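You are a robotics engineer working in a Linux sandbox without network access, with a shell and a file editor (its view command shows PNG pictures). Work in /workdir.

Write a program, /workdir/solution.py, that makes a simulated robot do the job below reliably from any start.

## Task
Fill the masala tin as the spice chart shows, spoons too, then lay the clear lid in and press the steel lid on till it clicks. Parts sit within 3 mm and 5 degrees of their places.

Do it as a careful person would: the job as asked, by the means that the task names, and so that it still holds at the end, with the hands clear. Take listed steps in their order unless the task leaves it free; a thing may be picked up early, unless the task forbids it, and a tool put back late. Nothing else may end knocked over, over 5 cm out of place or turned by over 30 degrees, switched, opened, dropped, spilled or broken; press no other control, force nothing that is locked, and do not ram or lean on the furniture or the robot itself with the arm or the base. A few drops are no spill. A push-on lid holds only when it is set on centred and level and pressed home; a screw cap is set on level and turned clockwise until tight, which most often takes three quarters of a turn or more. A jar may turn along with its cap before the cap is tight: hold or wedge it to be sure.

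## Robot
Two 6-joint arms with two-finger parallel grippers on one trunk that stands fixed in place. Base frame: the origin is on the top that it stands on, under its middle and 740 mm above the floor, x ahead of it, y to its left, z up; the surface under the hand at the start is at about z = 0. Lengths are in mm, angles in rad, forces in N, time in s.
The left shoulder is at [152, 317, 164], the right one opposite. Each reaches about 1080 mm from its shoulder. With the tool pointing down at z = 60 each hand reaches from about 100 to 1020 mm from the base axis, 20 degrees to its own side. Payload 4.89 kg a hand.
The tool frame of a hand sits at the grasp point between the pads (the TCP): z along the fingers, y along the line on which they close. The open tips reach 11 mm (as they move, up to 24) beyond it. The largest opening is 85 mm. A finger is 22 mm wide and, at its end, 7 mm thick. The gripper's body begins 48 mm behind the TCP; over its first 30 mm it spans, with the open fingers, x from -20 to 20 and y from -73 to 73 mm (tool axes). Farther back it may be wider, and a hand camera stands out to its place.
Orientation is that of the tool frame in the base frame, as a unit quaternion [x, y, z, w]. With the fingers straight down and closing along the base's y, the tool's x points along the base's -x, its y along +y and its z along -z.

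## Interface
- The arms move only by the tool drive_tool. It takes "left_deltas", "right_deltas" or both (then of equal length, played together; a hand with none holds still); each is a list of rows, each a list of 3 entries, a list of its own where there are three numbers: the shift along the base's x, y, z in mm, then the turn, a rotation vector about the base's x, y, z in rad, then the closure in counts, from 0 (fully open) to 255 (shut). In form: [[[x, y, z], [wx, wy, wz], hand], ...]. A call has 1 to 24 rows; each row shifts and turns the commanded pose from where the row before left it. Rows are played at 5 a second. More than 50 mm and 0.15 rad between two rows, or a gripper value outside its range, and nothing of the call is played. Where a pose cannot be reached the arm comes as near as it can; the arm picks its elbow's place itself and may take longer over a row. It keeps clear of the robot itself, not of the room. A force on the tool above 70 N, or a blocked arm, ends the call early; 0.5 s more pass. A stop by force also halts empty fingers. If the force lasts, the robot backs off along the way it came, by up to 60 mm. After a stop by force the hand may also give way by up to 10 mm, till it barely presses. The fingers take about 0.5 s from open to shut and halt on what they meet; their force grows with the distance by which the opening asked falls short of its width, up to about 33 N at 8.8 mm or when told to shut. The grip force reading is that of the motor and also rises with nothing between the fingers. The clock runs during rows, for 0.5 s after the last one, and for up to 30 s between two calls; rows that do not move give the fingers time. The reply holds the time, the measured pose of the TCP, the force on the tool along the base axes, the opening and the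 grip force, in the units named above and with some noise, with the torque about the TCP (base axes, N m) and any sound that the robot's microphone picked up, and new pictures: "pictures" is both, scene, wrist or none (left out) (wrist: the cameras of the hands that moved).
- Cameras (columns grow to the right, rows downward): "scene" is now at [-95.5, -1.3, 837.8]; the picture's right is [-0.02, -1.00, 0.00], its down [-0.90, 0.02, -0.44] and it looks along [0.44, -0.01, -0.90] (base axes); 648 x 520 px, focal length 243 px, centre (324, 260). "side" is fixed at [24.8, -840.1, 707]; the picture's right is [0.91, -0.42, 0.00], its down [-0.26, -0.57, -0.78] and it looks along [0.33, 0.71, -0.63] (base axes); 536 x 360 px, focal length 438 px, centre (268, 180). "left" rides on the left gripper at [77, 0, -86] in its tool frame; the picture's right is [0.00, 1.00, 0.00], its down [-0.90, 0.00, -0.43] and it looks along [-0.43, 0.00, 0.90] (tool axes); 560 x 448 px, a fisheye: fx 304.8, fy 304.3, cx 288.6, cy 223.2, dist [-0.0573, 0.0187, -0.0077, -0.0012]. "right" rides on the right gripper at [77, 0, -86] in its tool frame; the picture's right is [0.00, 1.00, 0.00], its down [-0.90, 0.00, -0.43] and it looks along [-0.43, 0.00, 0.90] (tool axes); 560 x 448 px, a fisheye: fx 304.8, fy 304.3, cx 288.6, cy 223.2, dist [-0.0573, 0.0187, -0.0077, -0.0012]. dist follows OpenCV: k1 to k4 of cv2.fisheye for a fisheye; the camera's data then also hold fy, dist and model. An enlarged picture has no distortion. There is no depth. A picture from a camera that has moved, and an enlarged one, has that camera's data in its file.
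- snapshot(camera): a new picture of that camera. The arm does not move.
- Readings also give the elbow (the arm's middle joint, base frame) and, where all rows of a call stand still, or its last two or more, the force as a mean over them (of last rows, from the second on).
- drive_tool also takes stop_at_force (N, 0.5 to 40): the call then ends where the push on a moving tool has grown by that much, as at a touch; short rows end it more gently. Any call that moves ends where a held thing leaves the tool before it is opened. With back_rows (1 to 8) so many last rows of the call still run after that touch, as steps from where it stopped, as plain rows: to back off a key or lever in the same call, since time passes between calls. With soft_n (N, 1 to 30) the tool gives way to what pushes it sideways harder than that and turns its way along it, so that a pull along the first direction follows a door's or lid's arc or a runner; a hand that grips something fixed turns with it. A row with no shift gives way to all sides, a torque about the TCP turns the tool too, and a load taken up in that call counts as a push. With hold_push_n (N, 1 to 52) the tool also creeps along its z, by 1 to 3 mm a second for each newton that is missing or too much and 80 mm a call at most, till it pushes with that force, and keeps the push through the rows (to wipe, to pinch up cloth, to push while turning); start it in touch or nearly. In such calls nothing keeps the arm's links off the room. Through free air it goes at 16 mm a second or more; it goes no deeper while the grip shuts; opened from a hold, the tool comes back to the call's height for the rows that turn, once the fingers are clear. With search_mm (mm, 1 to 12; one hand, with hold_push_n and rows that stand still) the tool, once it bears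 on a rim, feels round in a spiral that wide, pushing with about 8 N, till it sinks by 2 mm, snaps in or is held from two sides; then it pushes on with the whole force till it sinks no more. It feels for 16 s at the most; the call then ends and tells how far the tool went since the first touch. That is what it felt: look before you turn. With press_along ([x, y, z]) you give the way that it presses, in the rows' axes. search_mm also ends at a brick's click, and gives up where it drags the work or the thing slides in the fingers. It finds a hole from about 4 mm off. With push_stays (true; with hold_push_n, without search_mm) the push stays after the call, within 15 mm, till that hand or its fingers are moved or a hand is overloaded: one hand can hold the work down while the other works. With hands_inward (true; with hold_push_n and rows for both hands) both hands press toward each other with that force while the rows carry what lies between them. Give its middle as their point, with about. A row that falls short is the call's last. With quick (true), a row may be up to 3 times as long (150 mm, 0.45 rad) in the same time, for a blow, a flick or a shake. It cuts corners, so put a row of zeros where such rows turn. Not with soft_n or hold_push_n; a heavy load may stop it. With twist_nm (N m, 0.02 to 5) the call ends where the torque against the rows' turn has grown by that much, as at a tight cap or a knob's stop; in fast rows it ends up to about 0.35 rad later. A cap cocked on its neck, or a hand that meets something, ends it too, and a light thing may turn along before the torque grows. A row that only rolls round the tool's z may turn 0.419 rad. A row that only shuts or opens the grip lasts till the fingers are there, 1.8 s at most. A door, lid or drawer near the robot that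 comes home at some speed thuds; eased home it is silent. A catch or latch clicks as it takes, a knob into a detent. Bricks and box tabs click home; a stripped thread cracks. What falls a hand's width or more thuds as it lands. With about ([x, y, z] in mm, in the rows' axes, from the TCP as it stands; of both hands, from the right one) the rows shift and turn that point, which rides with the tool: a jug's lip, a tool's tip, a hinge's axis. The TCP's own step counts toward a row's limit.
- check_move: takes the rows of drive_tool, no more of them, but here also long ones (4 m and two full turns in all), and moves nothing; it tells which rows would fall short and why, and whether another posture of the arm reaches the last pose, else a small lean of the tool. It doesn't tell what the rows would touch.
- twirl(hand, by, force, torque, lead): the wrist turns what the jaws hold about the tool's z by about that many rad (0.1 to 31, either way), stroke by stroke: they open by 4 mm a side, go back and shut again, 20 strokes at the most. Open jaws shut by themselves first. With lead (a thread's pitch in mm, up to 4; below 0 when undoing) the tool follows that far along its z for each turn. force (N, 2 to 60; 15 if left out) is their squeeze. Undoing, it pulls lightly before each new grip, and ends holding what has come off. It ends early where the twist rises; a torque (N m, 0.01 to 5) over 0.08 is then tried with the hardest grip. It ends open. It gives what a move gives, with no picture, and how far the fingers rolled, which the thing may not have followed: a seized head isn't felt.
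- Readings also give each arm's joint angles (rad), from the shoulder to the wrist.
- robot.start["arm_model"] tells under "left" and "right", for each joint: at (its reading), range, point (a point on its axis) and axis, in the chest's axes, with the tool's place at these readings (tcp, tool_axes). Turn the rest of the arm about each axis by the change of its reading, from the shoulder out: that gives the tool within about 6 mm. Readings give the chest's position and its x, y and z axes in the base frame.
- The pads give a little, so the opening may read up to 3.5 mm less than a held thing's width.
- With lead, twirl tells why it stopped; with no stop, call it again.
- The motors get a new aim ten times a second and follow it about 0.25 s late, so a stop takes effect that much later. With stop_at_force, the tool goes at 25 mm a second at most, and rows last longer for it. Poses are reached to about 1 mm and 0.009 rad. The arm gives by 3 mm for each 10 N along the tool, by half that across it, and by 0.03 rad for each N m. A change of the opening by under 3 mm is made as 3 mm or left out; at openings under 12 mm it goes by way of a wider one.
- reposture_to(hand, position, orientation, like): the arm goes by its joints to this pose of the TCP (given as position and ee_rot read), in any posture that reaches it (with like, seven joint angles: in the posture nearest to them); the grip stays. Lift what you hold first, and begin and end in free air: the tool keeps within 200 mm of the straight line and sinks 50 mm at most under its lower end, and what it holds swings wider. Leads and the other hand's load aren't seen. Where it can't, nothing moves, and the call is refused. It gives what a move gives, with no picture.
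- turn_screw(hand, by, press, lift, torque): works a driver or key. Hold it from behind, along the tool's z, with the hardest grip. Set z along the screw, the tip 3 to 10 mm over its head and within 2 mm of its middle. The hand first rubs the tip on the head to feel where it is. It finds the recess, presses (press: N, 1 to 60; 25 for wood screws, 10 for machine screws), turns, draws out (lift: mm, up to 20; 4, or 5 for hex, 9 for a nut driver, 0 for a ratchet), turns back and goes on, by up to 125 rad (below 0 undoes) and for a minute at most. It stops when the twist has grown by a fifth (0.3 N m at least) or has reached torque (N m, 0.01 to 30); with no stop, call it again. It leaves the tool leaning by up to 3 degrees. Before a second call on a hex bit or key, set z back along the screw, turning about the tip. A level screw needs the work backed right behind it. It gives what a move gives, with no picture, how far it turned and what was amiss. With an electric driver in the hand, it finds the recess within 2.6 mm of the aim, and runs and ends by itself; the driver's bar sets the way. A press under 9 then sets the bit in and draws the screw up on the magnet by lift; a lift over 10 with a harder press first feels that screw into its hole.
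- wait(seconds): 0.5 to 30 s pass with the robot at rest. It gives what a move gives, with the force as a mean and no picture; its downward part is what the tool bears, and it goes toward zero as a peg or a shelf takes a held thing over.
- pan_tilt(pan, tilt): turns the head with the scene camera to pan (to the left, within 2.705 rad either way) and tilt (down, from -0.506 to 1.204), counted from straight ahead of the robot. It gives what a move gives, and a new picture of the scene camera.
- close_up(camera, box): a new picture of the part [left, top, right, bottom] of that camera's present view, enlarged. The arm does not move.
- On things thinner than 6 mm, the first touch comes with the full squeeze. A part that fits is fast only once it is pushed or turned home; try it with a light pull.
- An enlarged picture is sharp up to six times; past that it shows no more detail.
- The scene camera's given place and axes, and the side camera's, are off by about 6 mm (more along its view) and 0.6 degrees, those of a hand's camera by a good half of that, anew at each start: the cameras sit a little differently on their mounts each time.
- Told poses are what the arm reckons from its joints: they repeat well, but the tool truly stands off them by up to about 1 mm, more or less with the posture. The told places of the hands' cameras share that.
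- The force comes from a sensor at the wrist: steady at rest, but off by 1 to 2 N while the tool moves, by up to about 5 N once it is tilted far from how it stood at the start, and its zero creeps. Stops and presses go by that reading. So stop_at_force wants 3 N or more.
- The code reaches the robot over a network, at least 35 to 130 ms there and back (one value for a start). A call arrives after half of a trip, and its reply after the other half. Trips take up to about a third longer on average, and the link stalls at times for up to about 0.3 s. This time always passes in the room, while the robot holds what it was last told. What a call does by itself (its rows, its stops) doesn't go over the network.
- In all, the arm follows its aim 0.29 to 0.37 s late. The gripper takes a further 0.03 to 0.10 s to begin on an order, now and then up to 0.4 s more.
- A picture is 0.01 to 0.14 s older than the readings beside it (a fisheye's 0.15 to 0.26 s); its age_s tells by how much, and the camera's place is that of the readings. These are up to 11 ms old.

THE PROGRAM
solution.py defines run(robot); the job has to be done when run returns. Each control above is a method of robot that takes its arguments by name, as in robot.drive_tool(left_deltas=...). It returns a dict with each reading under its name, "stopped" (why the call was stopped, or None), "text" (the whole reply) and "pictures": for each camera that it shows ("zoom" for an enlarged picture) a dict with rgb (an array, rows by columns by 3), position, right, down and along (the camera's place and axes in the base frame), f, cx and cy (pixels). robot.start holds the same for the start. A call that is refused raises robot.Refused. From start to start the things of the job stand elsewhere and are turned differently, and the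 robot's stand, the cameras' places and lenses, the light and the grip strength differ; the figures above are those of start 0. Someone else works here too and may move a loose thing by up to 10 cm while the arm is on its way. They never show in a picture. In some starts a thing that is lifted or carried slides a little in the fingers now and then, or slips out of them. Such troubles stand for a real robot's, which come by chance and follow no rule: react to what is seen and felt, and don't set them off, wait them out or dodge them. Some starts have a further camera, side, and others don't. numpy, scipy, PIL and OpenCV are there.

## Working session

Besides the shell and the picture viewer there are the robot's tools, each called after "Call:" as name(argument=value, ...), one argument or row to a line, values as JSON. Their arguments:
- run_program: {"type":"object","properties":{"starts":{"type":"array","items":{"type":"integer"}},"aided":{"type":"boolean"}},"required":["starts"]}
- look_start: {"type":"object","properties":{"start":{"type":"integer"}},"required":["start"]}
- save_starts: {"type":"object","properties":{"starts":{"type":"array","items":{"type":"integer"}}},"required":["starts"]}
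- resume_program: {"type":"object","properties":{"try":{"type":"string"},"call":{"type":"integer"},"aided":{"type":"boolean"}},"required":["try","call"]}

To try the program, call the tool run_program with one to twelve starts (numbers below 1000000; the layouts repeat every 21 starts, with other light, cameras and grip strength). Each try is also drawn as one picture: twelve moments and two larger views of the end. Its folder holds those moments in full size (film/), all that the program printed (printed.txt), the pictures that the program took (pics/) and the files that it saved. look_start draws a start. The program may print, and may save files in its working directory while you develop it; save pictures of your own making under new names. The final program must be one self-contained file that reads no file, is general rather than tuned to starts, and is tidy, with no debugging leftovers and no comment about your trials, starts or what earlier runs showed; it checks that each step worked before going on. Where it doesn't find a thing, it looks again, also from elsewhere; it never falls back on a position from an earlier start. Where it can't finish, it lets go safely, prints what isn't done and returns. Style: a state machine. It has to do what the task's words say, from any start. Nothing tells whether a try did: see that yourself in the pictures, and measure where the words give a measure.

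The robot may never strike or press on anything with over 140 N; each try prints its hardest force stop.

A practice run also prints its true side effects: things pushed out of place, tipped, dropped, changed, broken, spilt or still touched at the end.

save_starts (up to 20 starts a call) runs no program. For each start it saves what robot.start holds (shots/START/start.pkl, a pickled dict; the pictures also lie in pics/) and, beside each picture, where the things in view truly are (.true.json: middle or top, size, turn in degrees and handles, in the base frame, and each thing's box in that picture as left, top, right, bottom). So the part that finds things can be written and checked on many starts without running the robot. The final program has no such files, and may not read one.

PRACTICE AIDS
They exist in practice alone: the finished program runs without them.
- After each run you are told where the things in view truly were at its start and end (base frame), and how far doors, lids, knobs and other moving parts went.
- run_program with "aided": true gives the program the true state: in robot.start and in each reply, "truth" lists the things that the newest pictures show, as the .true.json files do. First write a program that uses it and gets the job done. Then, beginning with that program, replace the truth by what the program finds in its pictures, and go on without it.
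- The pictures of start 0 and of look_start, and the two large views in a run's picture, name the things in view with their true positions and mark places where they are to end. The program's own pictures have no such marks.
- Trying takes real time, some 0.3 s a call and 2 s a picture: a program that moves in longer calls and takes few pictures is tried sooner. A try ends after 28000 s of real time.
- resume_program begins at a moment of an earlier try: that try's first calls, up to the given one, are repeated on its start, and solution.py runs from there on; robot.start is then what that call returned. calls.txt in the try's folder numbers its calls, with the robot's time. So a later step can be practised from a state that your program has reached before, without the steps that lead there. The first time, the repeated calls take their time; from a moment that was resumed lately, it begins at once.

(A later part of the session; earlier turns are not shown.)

View /workdir/runs/080_start172/film.png

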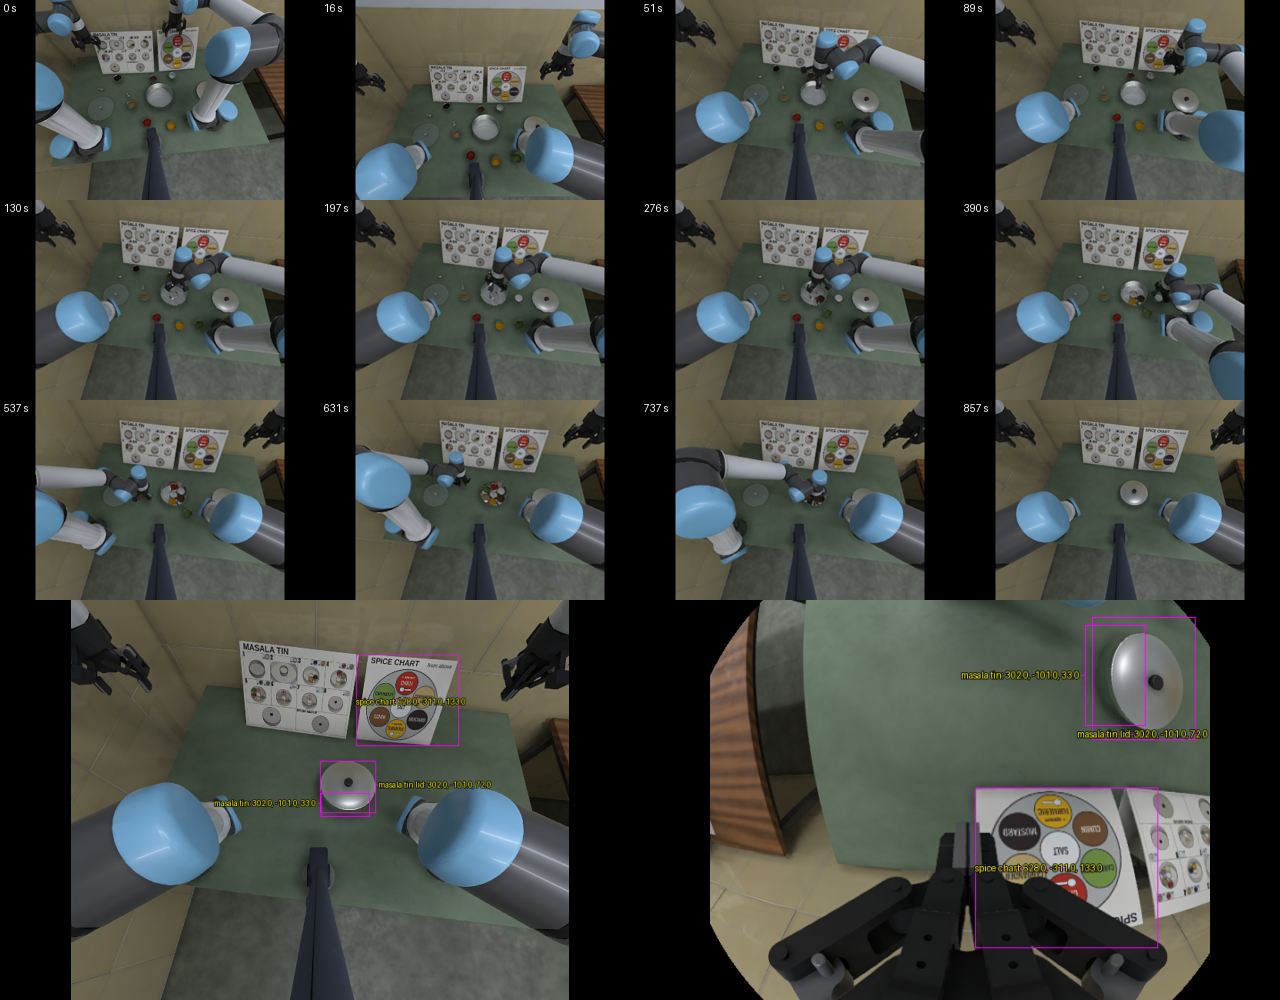

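```bash
cd /workdir && cat > /tmp/mont.py <<'EOF'
import sys
from PIL import Image, ImageDraw
run,cols,scale,out=sys.argv[1],int(sys.argv[2]),float(sys.argv[3]),sys.argv[4]
import glob
ims=[]
for n in sys.argv[5:]:
    f=glob.glob(f'/workdir/runs/{run}/pics/{int(n):03d}_*.png')[0]
    im=Image.open(f).convert('RGB');im=im.resize((int(560*scale),int(448*scale)),Image.LANCZOS);ImageDraw.Draw(im).text((3,3),f.split('/')[-1],fill='yellow');ims.append(im)
w,h=ims[0].size
M=Image.new('RGB',(cols*w,-(-len(ims)//cols)*h))
for i,im in enumerate(ims): M.paste(im,((i%cols)*w,(i//cols)*h))
M.save(out)
EOF
python3 /tmp/mont.py 080_start172 4 0.8 /tmp/m172.png 114 121 126 136 139 143 146 149 156 160 164 166 174 179 181 194; sed -n 100,190p runs/080_start172/calls.txt | tr '\n' ';'; sed -n 110,260p src/2_world.py
```

```text
100 138.1 s drive_tool;101 138.1 s snapshot;102 140.5 s drive_tool;103 140.5 s snapshot;104 142.2 s drive_tool;105 143.7 s drive_tool;106 143.7 s snapshot;107 150.2 s check_move;108 155.7 s drive_tool;109 160.3 s drive_tool;110 161.6 s drive_tool;111 161.7 s check_move;112 163.0 s drive_tool;113 164.2 s drive_tool;114 164.2 s snapshot;115 164.6 s check_move;116 166.6 s drive_tool;117 166.7 s snapshot;118 166.8 s check_move;119 170.7 s drive_tool;120 170.7 s snapshot;121 170.9 s check_move;122 172.7 s drive_tool;123 172.8 s snapshot;124 173.0 s check_move;125 178.4 s drive_tool;126 178.5 s snapshot;127 187.6 s check_move;128 192.0 s drive_tool;129 192.1 s check_move;130 192.2 s check_move;131 195.4 s drive_tool;132 195.5 s snapshot;133 195.6 s check_move;134 197.5 s drive_tool;135 197.5 s snapshot;136 198.1 s check_move;137 198.9 s drive_tool;138 201.8 s drive_tool;139 201.8 s snapshot;140 204.2 s drive_tool;141 204.3 s snapshot;142 206.0 s drive_tool;143 207.2 s drive_tool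;144 208.3 s drive_tool;145 210.3 s drive_tool;146 210.4 s check_move;147 211.7 s drive_tool;148 211.7 s snapshot;149 215.9 s check_move;150 216.7 s drive_tool;151 220.4 s drive_tool;152 220.4 s snapshot;153 223.2 s drive_tool;154 223.2 s snapshot;155 224.3 s drive_tool;156 226.2 s drive_tool;157 227.6 s drive_tool;158 229.9 s check_move;159 232.1 s drive_tool;160 234.1 s drive_tool;161 235.2 s drive_tool;162 236.2 s drive_tool;163 236.7 s check_move;164 237.5 s drive_tool;165 240.8 s drive_tool;166 240.8 s snapshot;167 241.4 s check_move;168 242.2 s drive_tool;169 244.1 s drive_tool;170 244.2 s snapshot;171 244.6 s check_move;172 245.5 s drive_tool;173 248.6 s drive_tool;174 248.6 s snapshot;175 251.0 s drive_tool;176 251.0 s snapshot;177 253.0 s drive_tool;178 254.4 s drive_tool;179 254.4 s snapshot;180 256.6 s check_move;181 262.0 s drive_tool;182 262.1 s snapshot;183 263.2 s drive_tool;184 268.0 s drive_tool;185 269.1 s drive_tool;186 270.1 s drive_tool;187 271.6 s drive_tool;188 273.0 s drive_tool;189 273.1 s check_move;190 274.3 s drive_tool;@dataclass(eq=False)
class Board:
    """A sheet on a stand that leans back: the middle of its lower edge, and the way its back points."""
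    HEIGHT, DEPTH, LEAN = 268.0, 193.0, 0.49
    width: float
    foot: np.ndarray
    yaw: float

    def point(self, right, up):
        """The place on the sheet so far to the right of its middle and so far up from its lower edge."""
        slope = np.sin(self.LEAN) * heading(self.yaw) + np.cos(self.LEAN) * UP
        return self.foot + np.multiply.outer(right, heading(self.yaw - np.pi / 2)) + np.multiply.outer(up, slope)

    def corners(self, margin=0.0):
        right, top = self.width / 2 + margin, self.HEIGHT / np.cos(self.LEAN) + margin
        return self.point(np.array([-right, right, right, -right]), np.array([-margin, -margin, top, top]))

    def outline(self):
        """Points all over the sheet and the ground that its stand covers."""
        low_left, low_right, _, top_left = self.corners(3)
        edge = np.linspace(low_left, low_right, 12)
        return np.concatenate([edge + share * way for share in np.linspace(0, 1, 12)
                               for way in (top_left - low_left, self.DEPTH * heading(self.yaw))])

    def distance(self, points):
        deep, right = (points - self.foot) @ heading(self.yaw), (points - self.foot) @ heading(self.yaw - np.pi / 2)
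        before = points[..., 2] * np.sin(self.LEAN) - deep * np.cos(self.LEAN)
        beside = np.abs(right) - self.width / 2
        facing = np.maximum.reduce([before, -deep, deep - self.DEPTH, points[..., 2] - self.HEIGHT])
        return np.hypot(np.maximum(beside, 0), np.maximum(facing, 0)) + np.minimum(np.maximum(beside, facing), 0)


@dataclass(eq=False)
class Table:
    """The table's top: the way it faces, and its near right and far left corners along its own axes."""
    WALL_GAP = 90.0
    yaw: float
    low: np.ndarray
    high: np.ndarray

    def own(self, points):
        return points @ heading(self.yaw + np.array([0, np.pi / 2])).T

    def inset(self, points):
        own = self.own(points)
        return np.minimum(own - self.low, self.high - own).min(-1)

    def reach_under(self, boards):
        """Widens the top to where boards that hide it stand."""
        self.high = np.max([self.high] + [self.own(board.corners()).max(0) for board in boards], 0)

    def distance(self, points):
        """To the walls that stand beyond its far and left edges."""
        return (self.high + self.WALL_GAP - self.own(points)).min(-1)


class World:
    """What the robot knows of its surroundings."""

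    def __init__(self):
        self.table, self.boards, self.things, self.arms = None, [], [], []
        self.mirages = []  # places where a part was thought to lie, but did not

    def all(self, kind):
        return [thing for thing in self.things if thing.kind is kind]

    def loose(self):
        """The things that stand on the table itself."""
        return [thing for thing in self.things if thing.place[2] == 0]

    @contextmanager
    def changed(self, removed, added=()):
        """The world for a while with some things taken out and others put in."""
        things, self.things = self.things, [thing for thing in self.things if thing not in removed] + list(added)
        try:
            yield
        finally:
            self.things = things

    def support(self, kind, place):
        """The height of what a part of this kind stands on at a place."""
        return max([0.0] + [host.place[2] + SEATS[host.kind, kind] for host in self.things
                            if (host.kind, kind) in SEATS and apart(place, host.place) < play(host.kind, kind)])

    def could_hold(self, thing):
        """Whether a part could lie there without cutting through the robot or the wall of another part."""
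        if sum(apart(thing.place, place) < 15 for place in self.mirages) > 1:
            return False
        points = thing.contour()[0]
        walls = [apart(points, other.place) - other.kind.rim[0] for other in self.things
                 if other.kind in (TIN, CUP) and other.place[2] + other.kind.height > thing.place[2] + 14]
        return from_feet(points).min() > -5 and not any(wall.min() < -5 and wall.max() > 3 for wall in walls)

    def room(self, points, skip=()):
        """How far points are from the walls, the boards and the things."""
        gaps = [self.table.distance(points)] + [board.distance(points) - 8 for board in self.boards]
        return np.min(gaps + [thing.distance(points) for thing in self.things if thing not in skip], 0)

    def margins(self, arm, poses, opening, load=None, skip=()):
        """For each pose, the room left to the surroundings and the room left to the robot itself.

        load holds points of a carried thing in the tool frame.
        """
        body = Skeleton(arm.hand, poses)
        count = len(body.tcp)
        solid = finger_points(opening) if load is None else np.concatenate([finger_points(opening), load])
        spheres = hand_spheres(opening)
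        solid, hand = body.from_tool(solid), body.from_tool(spheres[:, :3])
        wrist, wrist_radii = body.spheres("wrist 1", "wrist 2", "wrist 3")
        upper, upper_radii = body.spheres("upper arm", "elbow", "forearm")
        front, front_radii = np.concatenate([hand, wrist], 1), np.r_[spheres[:, 3], wrist_radii]
        whole, whole_radii = np.concatenate([front, upper], 1), np.r_[front_radii, upper_radii]

        room = [self.room(solid, skip), self.room(front, skip) - front_radii,
                self.room(upper, self.things) - upper_radii, front[..., 2] - front_radii + 8]
        own = [np.where(body.in_reach, np.inf, -100.0).reshape(count, 1)]
        for name in ("base", "housing", "upper arm"):
            start, end, radius = body.links[name]
            own.append(to_segment(solid, start[:, None], end[:, None]) - radius - 22)
            own.append(to_segment(front, start[:, None], end[:, None]) - front_radii - radius - 32)
        for start, end, radius in MAST:
            own.append(to_segment(solid, start, end) - radius)
            own.append(to_segment(whole, start, end) - whole_radii - radius)
        for other in self.arms:
            if other is not arm:
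                for start, end, radius in other.at_rest[:10]:
                    own.append(to_segment(whole, start, end) - whole_radii - radius - 35)
                own.append(to_segment(solid, *other.at_rest[0][:2]) - 90)
        return np.concatenate(room, 1).min(1), np.concatenate(own, 1).min(1)
```

View /tmp/m172.png

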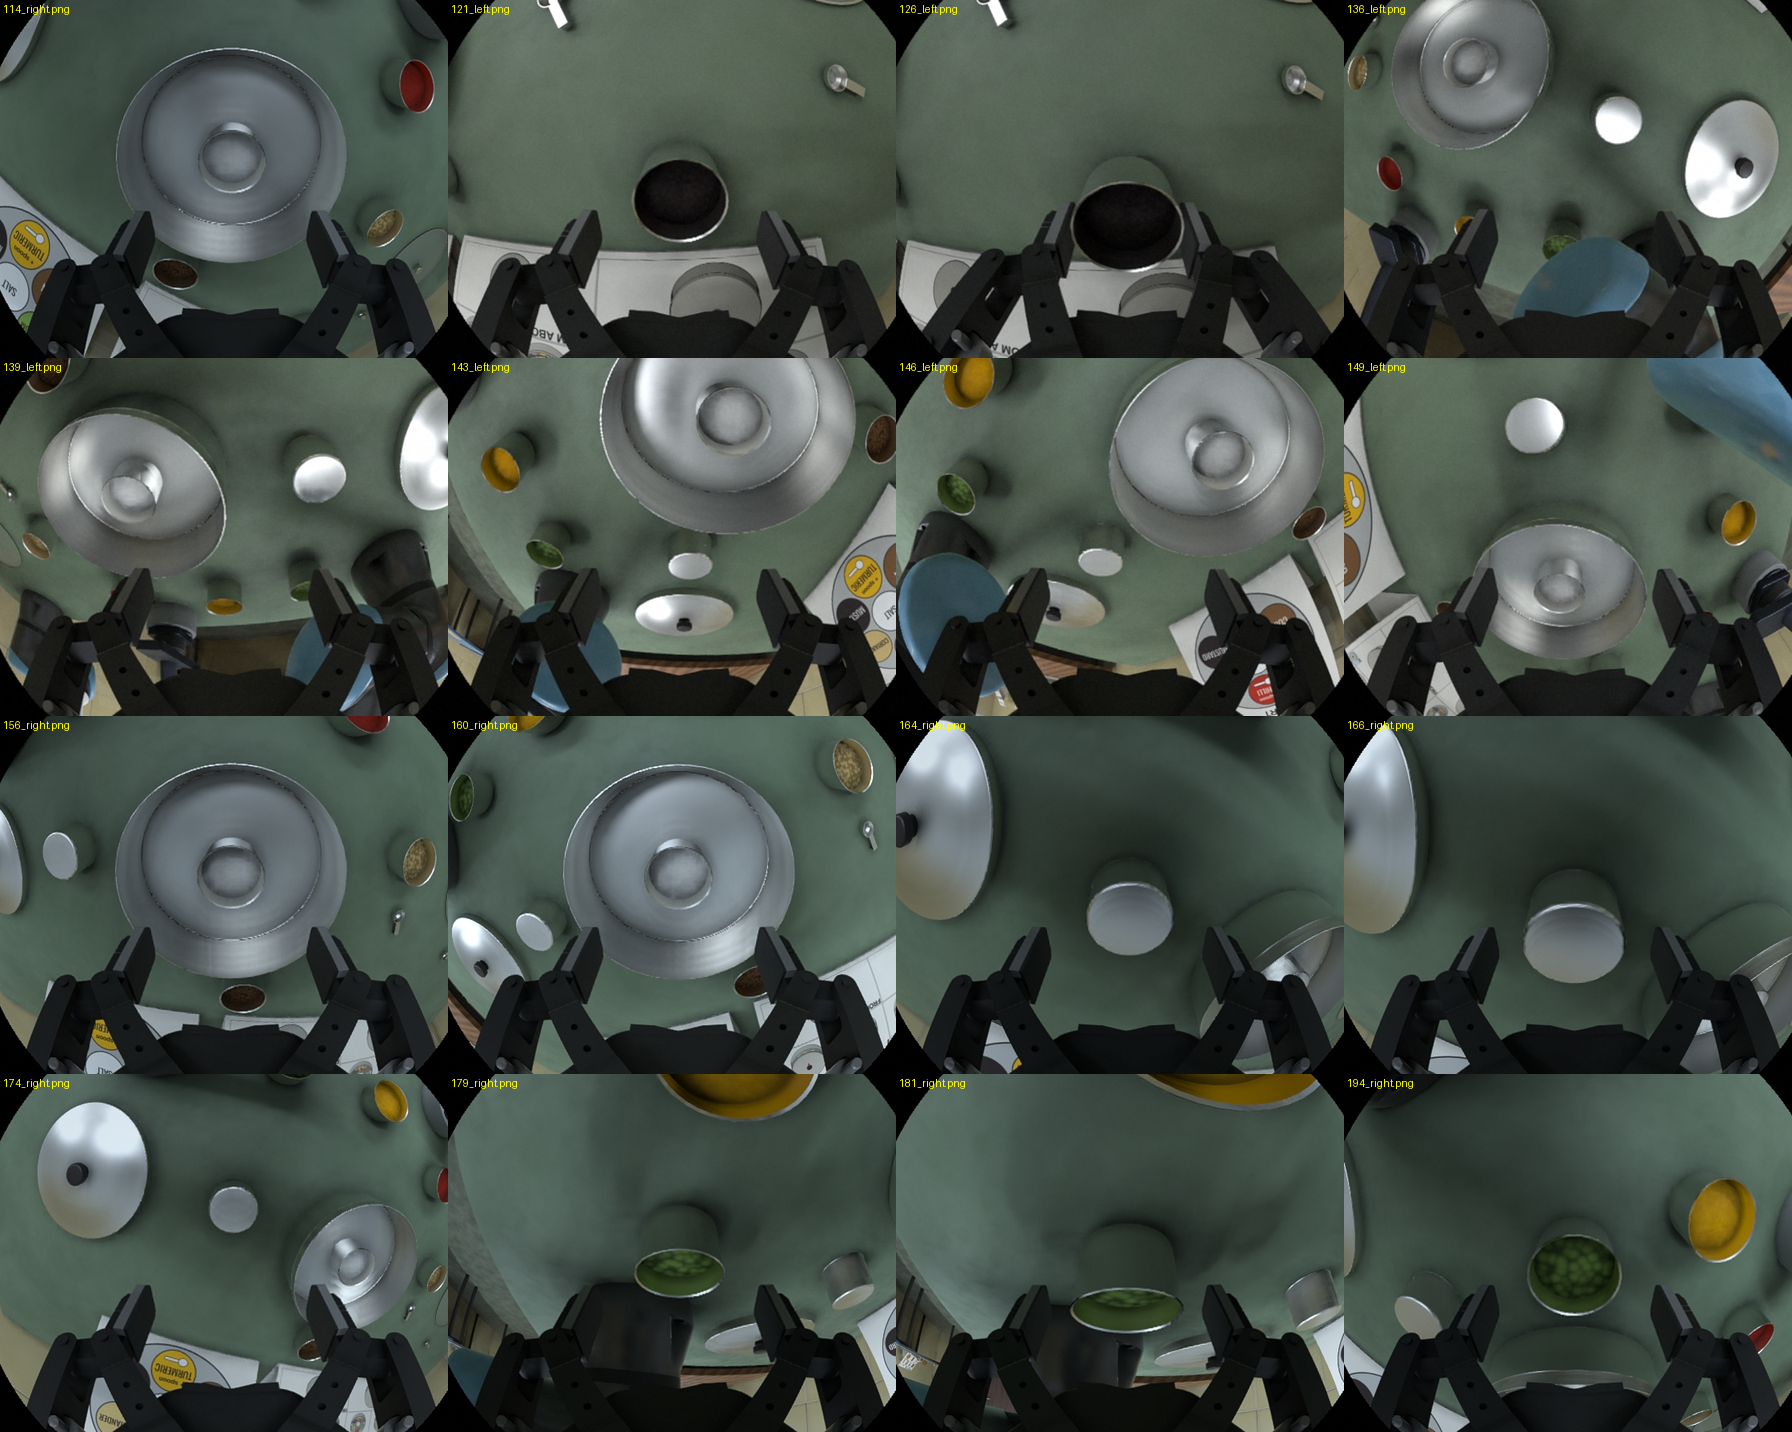

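```bash
cd /workdir && python3 /tmp/mont.py 080_start172 3 1 /tmp/m172b.png 334 343 357 372 497 573; cat src/4c_tipped.py; sed -n 60,330p src/6_grasp.py
```

```text
# ---------------------------------------------------------------------------------- parts that have landed askew

SPOKES = heading(around(24))
FLAT_HANDLE = np.clip(SPOKES * [1.03, 4, 0], -1, 1) * [16, HANDLE_HALF_WIDTH, 0] + [15, 0, SPOON.height]
HANDLE_LOOP = FLAT_HANDLE - (FLAT_HANDLE[:, :1] - SPOON.radius).clip(0) * [1, 0, 1]  # its end is bent down to a foot
LOOPS = {  # the edges of each kind
    CUP: [28.6 * SPOKES + 40 * UP, 27 * SPOKES, 26.3 * SPOKES + SPICE_TOP * UP],
    SPOON: [10 * SPOKES + [-BOWL_OFFSET, 0, 10], 6.5 * SPOKES + [-BOWL_OFFSET, 0, 0], HANDLE_LOOP],
    CLEAR_LID: [91 * SPOKES + 3 * UP, 9 * SPOKES + 18 * UP],
    STEEL_LID: [94.7 * SPOKES + 14.8 * UP, 99 * SPOKES, 15 * SPOKES + 36 * UP]}
STEEPEST = {CUP: 1.53, SPOON: np.pi, CLEAR_LID: 0.45, STEEL_LID: 0.45}
DECOYS = {SPOON: CUP, CLEAR_LID: TIN, STEEL_LID: TIN}
FIT_ROUNDS = (  # the blur of the edges in pixels, how many lies are kept, and how often each is varied
    (3.5, 2000, 20), (2.5, 500, 30), (1.8, 120, 60), (1.2, 30, 100), (0.8, 10, 200), (0.5, 1, 1))


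@dataclass
class Lies:
    """A batch of ways in which a part might lie: where its middle is, and its own axes."""
    kind: Kind
    middles: np.ndarray
    axes: np.ndarray

    @classmethod
    def scattered(cls, world, kind, centre, random, count=200_000):
        """Lies on the table or on the tin's floor, or perched in the tin or on its rim."""
        least, reach = np.cos(STEEPEST[kind]), 55 if kind is SPOON else 95
        tilts = np.arccos(least + (1 - least) * random.uniform(-0.3, 1.1, count).clip(0, 1))
        ways, spins, sides = random.uniform(-np.pi, np.pi, (3, count))
        lies = cls(kind, centre * [1, 1, 0] + reach * np.sqrt(random.random((count, 1))) * heading(sides),
                   Rotation.from_euler("ZYZ", np.column_stack([ways, tilts, spins])).as_matrix())
        lies.middles[:, 2] = -lies.heights().min(1)
        for tin in world.all(TIN):
            perches = TIN_FLOOR + random.uniform(-60 if kind is CUP else 10, 66, count).clip(0, 62)
            lies.middles[:, 2] += perches * (apart(lies.middles, tin.place) < TIN.radius + 5)
        return lies

    def __getitem__(self, index):
        return Lies(self.kind, self.middles[index], self.axes[index])

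    @property
    def tilts(self):
        return np.arccos(self.axes[..., 2, 2].clip(-1, 1))

    def heights(self):
        """How high the points of its edges are over its middle."""
        return self.axes[..., 2, :] @ (np.concatenate(LOOPS[self.kind]) - self.kind.middle).T

    def varied(self, spread, random):
        """The lies, each moved by about so many mm; some are also turned over or spun, a spoon about its bowl."""
        turns = random.normal(0, spread / self.kind.radius, self.middles.shape)
        turns[::3, 0] += np.pi * (self.kind not in LIDS)
        turns[::2, 2] += random.uniform(-np.pi, np.pi, len(turns[::2]))
        axes = self.axes @ Rotation.from_euler("XYZ", turns).as_matrix()
        pivot = (LOOPS[SPOON][0].mean(0) - SPOON.middle) * (self.kind is SPOON)
        return Lies(self.kind, random.normal(self.middles + (self.axes - axes) @ pivot, spread), axes)

    def rate(self, view, picture):
        """How well the edges of a picture bear out each lie."""
        loops = np.array(LOOPS[self.kind])
        points = loops - self.kind.middle
        rays = np.einsum("ni,nij->nj", view.position - self.middles, self.axes)[:, None, None] - points
        shown = ((rays * SPOKES).sum(-1) > 0) | ((rays[..., 2] > 0) == (loops[..., 2] > 0))
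        shown[:, -1] |= self.kind is SPOON
        if self.kind is CUP:
            to_mouth = (CUP.height - SPICE_TOP) / np.maximum(rays[:, 2, :, 2:], 1)
            shown[:, 2] = apart(loops[2] + to_mouth * rays[:, 2], UP) < 25
        pixels = view.project(self.middles[:, None] + points.reshape(-1, 3) @ self.axes.transpose(0, 2, 1))
        edges = cv2.remap(picture, pixels.astype(np.float32), None, cv2.INTER_LINEAR).reshape(rays.shape)
        spots = (pixels @ [1, 1j]).reshape(shown.shape)
        along = np.roll(spots, 1, -1) - np.roll(spots, -1, -1) + 1e-6
        fits = -((edges @ [1, 1j, 0]) * along.conj() / along).real - 0.2 * edges[..., 2]
        girths = length(np.diff(loops, axis=1)).mean(1) * len(SPOKES)
        return ((shown * fits * np.abs(along)).sum(2) / (2 * girths)).sum(1) * view.grain(self.middles)


def edge_picture(view, decoys, blur):
    """The edges of a whole picture, as edge_field gives them, in two channels; and what is seen in a third.

    The rims of the decoys, which would pass for the part that is sought, count as not seen.
    """
    colours, seen = cv2.GaussianBlur(view.log, None, 0.8), (view.sight > 1000).astype(np.uint8)
    for decoy in decoys:
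        for pixel in view.project(decoy.contour()[0]).astype(int):
            cv2.circle(seen, pixel, 7 if decoy.kind is TIN else 4, 0, cv2.FILLED)
    slopes = np.gradient(colours, axis=1) + 1j * np.gradient(colours, axis=0)
    edges = (slopes ** 2).mean(-1) / ((np.abs(slopes) ** 2).mean(-1) + EDGE_STEP ** 2) * seen
    return cv2.GaussianBlur(np.dstack([edges.real, edges.imag, seen]).astype(np.float32), None, blur)


def best_lie(views, world, kind, centre, random):
    """The lie near a centre that fits the views best, and its score."""
    lies = Lies.scattered(world, kind, centre, random)
    for blur, kept, copies in FIT_ROUNDS:
        steady = (lies.tilts < STEEPEST[kind] + 0.04 + 0.02 * blur) | (lies.tilts > np.pi - 0.1 - 0.05 * blur)
        room = np.min([world.room(lies.middles), from_feet(lies.middles), lies.middles[:, 2]], 0)
        lies = lies[steady & (room > kind.waist - 6)]
        if not len(lies.middles):
            return None, 0.0
        batches = [lies[first:first + 2000] for first in range(0, len(lies.middles), 2000)]
        pictures = [edge_picture(view, world.all(DECOYS.get(kind)), blur) for view in views]
        scores = np.mean([np.concatenate([batch.rate(view, picture) for batch in batches])
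                          for view, picture in zip(views, pictures)], 0)
        scores[lies.tilts > STEEPEST[kind] + 1] *= 0.68  # an upright cup has all the edges of one that is upside down
        best = np.argsort(-scores)[:kept]
        lie, lies = lies[best[0]], lies[np.repeat(best, copies)].varied(0.9 * blur, random)
    return lie, scores.max()


def find_askew(views, world, kind, centre, random):
    """A part near a centre that these views show and the world does not hold, however it lies."""
    others = [thing for thing in world.things
              if thing.kind is not TIN and (kind in (CUP, thing.kind) or thing.place[2] == 0)]
    views = [view.without(world.boards, rims=others) for view in views]
    lie, score = best_lie(views, world, kind, centre, random) if len(views) > 1 else (None, 0.0)
    if score < (0.42 if kind is SPOON else 0.22):
        return None
    thing = Thing(kind, lie.middles - kind.middle, bearing(lie.axes[:, 2]), tilt=lie.tilts)
    support = world.support(kind, thing.place)
    if kind is SPOON:
        level = lie.middles[2] + lie.heights().max() < support + SPOON.height + 5.5
    else:
        level = thing.tilt * kind.radius < 8 and thing.place[2] < support + 3.5
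    if level:
        thing.place[2], thing.tilt = support, 0.0
    elif kind is SPOON and thing.place[2] > 10:
        downhill = -np.sign(lie.axes[2, 0]) * lie.axes[:, 0]
        thing.yaw, thing.tilt = bearing(downhill), np.arcsin(-downhill[2])
    if kind is CUP:
        thing.colours = [np.zeros(3)] if thing.tilt else [spice_colour(view, thing) for view in views]
    return thing


def odd_spots(view, world):
    """Places on the table where something at least as large as a cup shows that the world does not hold."""
    points = grid(view.position - 300, view.position + 300, 4)
    colours, seen = view.without(world.things + world.boards).sample(points)
    seen &= (view.grain(points) < SEARCH_GRAIN) & (world.table.inset(points) > 30) & (from_feet(points) > 20)
    odd = seen & ~is_bare(0.8 * (cv2.GaussianBlur(colours, None, 1) - view.table_colour))
    hidden = points[ndimage.uniform_filter(odd.astype(float), 8) > 0.8]
    return (hidden + (view.position - hidden) * CUP.radius / view.position[2]) * [1, 1, 0]
    STEEL_LID: (Grip(29, 64, 36, 17, floor=16),)}


def grips_to_shift(thing):
    """The grips that do to move a part as it lies."""
    kind, cosine, sine = thing.kind, np.cos(thing.tilt), np.sin(thing.tilt)
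    if kind in LIDS:
        return [replace(grip, turn=0 if thing.tilt > 0.1 else None) for grip in GRIPS_TO_PLACE[kind]]
    if kind is CUP and thing.tilt > 0.1:
        return [BY_ENDS] + [Grip(56, WIDE_OPEN, 55, 43 - shift * cosine, along=shift * sine, turn=0)
                            for shift in (0, 7, -7, 14)]
    if kind is SPOON and thing.tilt and thing.place[2] > 10:  # by its upper end, over the rims of the cups
        return [Grip(20, 32, 30, 27 - 14 * sine, floor=TIN_FLOOR + CUP.height - 1.7 - thing.place[2],
                     along=-14 * cosine, turn=0, leeway=(-21, 4))]
    if kind is SPOON and thing.tilt:  # it lies on its side on the table
        return [replace(BY_TIPS, top=17, depth=18, floor=-thing.place[2], turn=0)]
    if kind is SPOON and thing.place[2] > 0:
        return [replace(BY_FOOT, along=12.5) if thing.flipped else BY_HANDLE]
    return GRIPS_TO_PLACE[CUP] if kind is CUP else [BY_FOOT if thing.flipped else BY_HANDLE, BY_TIPS, BY_BOWL]


def righting_swing(poses, thing):
    """The change of pitch that brings a tilted part, taken with such a pose, as near level as the hand can lean."""
    swing = -thing.tilt * np.cos(poses[..., 3] - thing.yaw)
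    return np.clip(swing, np.minimum(-0.66 - poses[..., 4], 0), np.maximum(0.84 - poses[..., 4], 0))


class Hold:
    """A part in a hand: where it is from the TCP, and how it is turned, both with the tool's yaw taken out."""

    def __init__(self, arm, thing, grip):
        self.arm, self.thing, self.grip = arm, thing, grip
        pose = arm.pose
        self.offset, self.turn, self.pitch = turned(thing.place - pose[:3], -pose[3]), thing.yaw - pose[3], pose[4]
        if thing.kind in LIDS:  # the pads centre the knob
            self.offset[1] = 0.0
        if grip.turn == 0:  # they centre and straighten the handle
            self.offset[1], self.turn = 0.0, np.pi * round(self.turn / np.pi)
        if thing.tilt:  # it is set down with the hand swung over
            swing = righting_swing(pose, thing)
            middle = Rotation.from_rotvec([0, swing, 0]).apply(self.offset + thing.kind.middle)
            self.offset = middle - thing.kind.middle_height(thing.tilt - abs(swing)) * UP
            self.pitch += swing
        if grip is BY_WALL:  # the cup sags, and its foot swings toward the pads
            self.offset[1:] = 2.3 - grip.aside, self.offset[2] - 2
        self.first_offset = self.offset

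    def note(self, found):
        """Takes over where a picture shows the part; returns how far it has slid since it was taken."""
        pose = self.arm.pose
        slide = turned(found.place - self.carried(pose).place, -pose[3])
        if self.thing.kind not in LIDS or length(slide) > 1.5:
            self.offset = self.offset + slide * [1, self.grip is not BY_WALL, 0]
        return length(self.offset - self.first_offset)

    def carried(self, pose):
        """The part as it is when the hand has this pose."""
        return replace(self.thing, place=pose[:3] + turned(self.offset, pose[3]), yaw=pose[3] + self.turn)

    def poses(self, place, yaws):
        """The hand's poses that bring the part to a place."""
        places = place - turned(self.offset, yaws)
        return self.arm.unwound(np.column_stack([places, yaws, np.full_like(yaws, self.pitch)]))

    def load(self):
        pose = np.array([0, 0, 0, 0, self.pitch])
        return self.carried(pose).outline() @ tool_axes(pose)


@dataclass(eq=False)
class Pick:
    """How to take a part up; direct if it can go to its place from there."""
    arm: Arm
    thing: Thing
    grip: Grip
    pose: np.ndarray
    opening: float
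    score: float
    direct: bool = False

    @property
    def roomy(self):
        return self.opening >= self.grip.width + 12

    def count_like(self, others):
        return sum(other.arm is self.arm and effort(other.pose, self.pose) < 35 for other in others)


def rate(world, arm, stations, opening, thing, least_room, enough_room, load=None):
    """Scores for pose candidates that each pass through several stations; -inf for those that do not fit."""
    room, own = world.margins(arm, np.concatenate(stations), opening, load, skip=[thing])
    room, own = (margin.reshape(len(stations), -1).min(0) for margin in (room, own))
    wrist_turn = np.abs(twist(arm.hand, stations[0]))
    score = 20 * np.minimum(room / enough_room, 1) + 0.25 * np.minimum(own, 30) - 0.6 * wrist_turn
    return np.where((room >= least_room) & (own >= 0), score, -np.inf)


def rate_picks(world, arm, thing, grip, pitch):
    """Poses to take a part, their scores, and the widest opening with which any of them fits."""
    poses = grip.poses(arm, thing, pitch)
    hover = grip.hover(poses)
    stations = [poses, (poses + hover) / 2, hover, shifted(poses, 14 * UP)]
    openings = grip.opening, grip.width + 12, grip.width + 6, grip.width + RELEASE
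    for opening, least_room in zip(openings, (5, 2, 0, -1)):
        scores = rate(world, arm, stations, opening, thing, least_room, 20)
        if np.isfinite(scores).any():
            break
    blind = np.minimum(*world.margins(arm, hover, opening, sight_line(35), skip=[thing])) < 0
    scores -= 0.4 * (grip.opening - opening) + 12 * abs(pitch) + 15 * blind
    if grip is BY_BOWL:
        askew = poses[:, 3] - thing.yaw
        scores -= 8 + 10 * np.abs(np.sin(2 * askew)) + 10 * np.abs(np.sin(askew))
    return poses, scores, opening


def over_tin(poses, target):
    """The poses raised so that a part bound for the target is clear above the tin."""
    return shifted(poses, (TIN.height + 12 - target.place[2]) * UP)


def rate_puts(world, arm, poses, thing, grip, target, least_room):
    stations = [poses, shifted(poses, 8 * UP), over_tin(poses, target)]
    return rate(world, arm, stations, grip.width + RELEASE, thing, least_room, 4)


class Placing:
    """The ways in which the arms could put a part in its place; ease is the best one's score, or -inf."""

    def __init__(self, world, thing, target):
        self.world = world
        for least_room, grip in product((1.2, 0.0, -2.0), GRIPS_TO_PLACE[thing.kind]):
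            self.grip = grip
            self.scores = {arm: rate_puts(world, arm, grip.poses(arm, target), thing, grip, target, least_room)
                           for arm in world.arms}
            self.ease = np.max(list(self.scores.values()))
            if np.isfinite(self.ease):
                break

    def picks(self, thing):
        """Picks that lead straight to the place, with the part where thing says."""
        for arm, puts in self.scores.items():
            if np.isfinite(puts).any():
                poses, scores, opening = rate_picks(self.world, arm, thing, self.grip, 0.0)
                scores = scores + (puts if self.grip is BY_HANDLE else puts.max())
                scores -= 0.02 * apart(poses, SHOULDERS[arm.hand])
                yield from (Pick(arm, thing, self.grip, pose, opening, score, True)
                            for pose, score in zip(poses, scores) if np.isfinite(score))


def somersault(pose, spoon):
    """The poses that stand a spoon, taken by its foot with this pose, up on its bowl's edge and tip it past that."""
    way = -np.sign(pose[4])
    angles, pivot = np.linspace(0, SOMERSAULT, 8), spoon.place - SPOON.radius * heading(spoon.yaw)
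    turns = Rotation.from_rotvec(np.outer(way * angles, heading(pose[3] + np.pi / 2)))
    places = pivot + 3 * UP + turns.apply(pose[:3] - pivot)
    return np.column_stack([places, np.full(8, pose[3]), pose[4] + way * angles])


class Righting:
    """The ways in which the arms could turn over a spoon that lies upside down."""

    def __init__(self, world):
        self.world, self.ease = world, 0.0

    def picks(self, spoon):
        """Picks that lean over the handle's end and leave room to swing the hand to the other side."""
        for arm, pitch in product(self.world.arms, np.radians([-38, -48, 48, 57])):
            poses, scores, opening = rate_picks(self.world, arm, spoon, BY_FOOT, pitch)
            index = int(pitch < 0)
            swing = somersault(poses[index], spoon)
            score = scores[index] + rate(self.world, arm, swing[:, None], BY_FOOT.opening, spoon, 3, 20)[0]
            if np.isfinite(score):
                yield Pick(arm, spoon, BY_FOOT, poses[index], opening, score, True)


def shifting_picks(world, thing):
    """Picks, leaning if need be, that do to move a part somewhere handier."""
    for arm, grip, pitch in product(world.arms, grips_to_shift(thing), LEANS):
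        if grip is not BY_WALL or pitch == 0:
            poses, scores, opening = rate_picks(world, arm, thing, grip, pitch)
            swing = righting_swing(poses, thing)
            scores -= 25 * np.maximum(thing.tilt - np.abs(swing) - 0.2, 0)
            if thing.kind in LIDS:  # a knob is best taken along its axis
                scores -= 150 * thing.tilt * np.abs(pitch + swing)
            yield from (Pick(arm, thing, grip, pose, opening, score)
                        for pose, score in zip(poses, scores) if np.isfinite(score))


def varied(picks, count):
    """The best picks that differ clearly from each other."""
    chosen = []
    for pick in sorted(picks, key=lambda pick: -pick.score):
        if len(chosen) < count and not pick.count_like(chosen):
            chosen.append(pick)
    return chosen


def is_handy(world, hold, placing, pose):
    """Whether a held part, set down with this pose, could go straight to its place; a spoon also if it turns a bit."""
    moved = hold.carried(pose)
    ways = [replace(moved, yaw=moved.yaw + turn) for turn in ((-0.12, 0.12) if moved.kind is SPOON else (0,))]
    with world.changed([hold.thing]):
        return all(any(pick.opening == pick.grip.opening for pick in placing.picks(way)) for way in ways)


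def spots_aside(world, hold, placing):
    """Poses that set a held part down on a free spot, best first; those that are not handy come last."""
    thing, arm = hold.thing, hold.arm
    spots = grid([60, -650], [620, 650], 20).reshape(-1, 3)
    gaps = np.min([world.room(spots + 2 * UP, [thing]), world.table.inset(spots), from_feet(spots) - 42], 0)
    gaps -= thing.kind.radius
    costs = apart(spots, thing.place) + 0.5 * apart(spots, world.all(TIN)[0].place) - 6 * np.minimum(gaps, 55)
    tried, unhandy = [], []
    for index in np.argsort(costs):
        spot = spots[index]
        if gaps[index] < 14 or any(apart(spot, other) < 35 for other in tried):
            continue
        tried.append(spot)
        poses = hold.poses(spot, around(36))
        scores = rate(world, arm, [poses, hold.grip.hover(poses), shifted(poses, 20 * UP)],
                      hold.grip.opening, thing, 8, 20) - 2 * np.abs(poses[:, 3] - arm.pose[3])
        poses = [poses[turn] for turn in np.argsort(-scores) if np.isfinite(scores[turn])]
        for pose in poses[::3] if thing.kind is SPOON else poses[:1]:
            if is_handy(world, hold, placing, pose):
                yield pose
                break
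        else:
            unhandy += poses[:1]
    yield from unhandy
```

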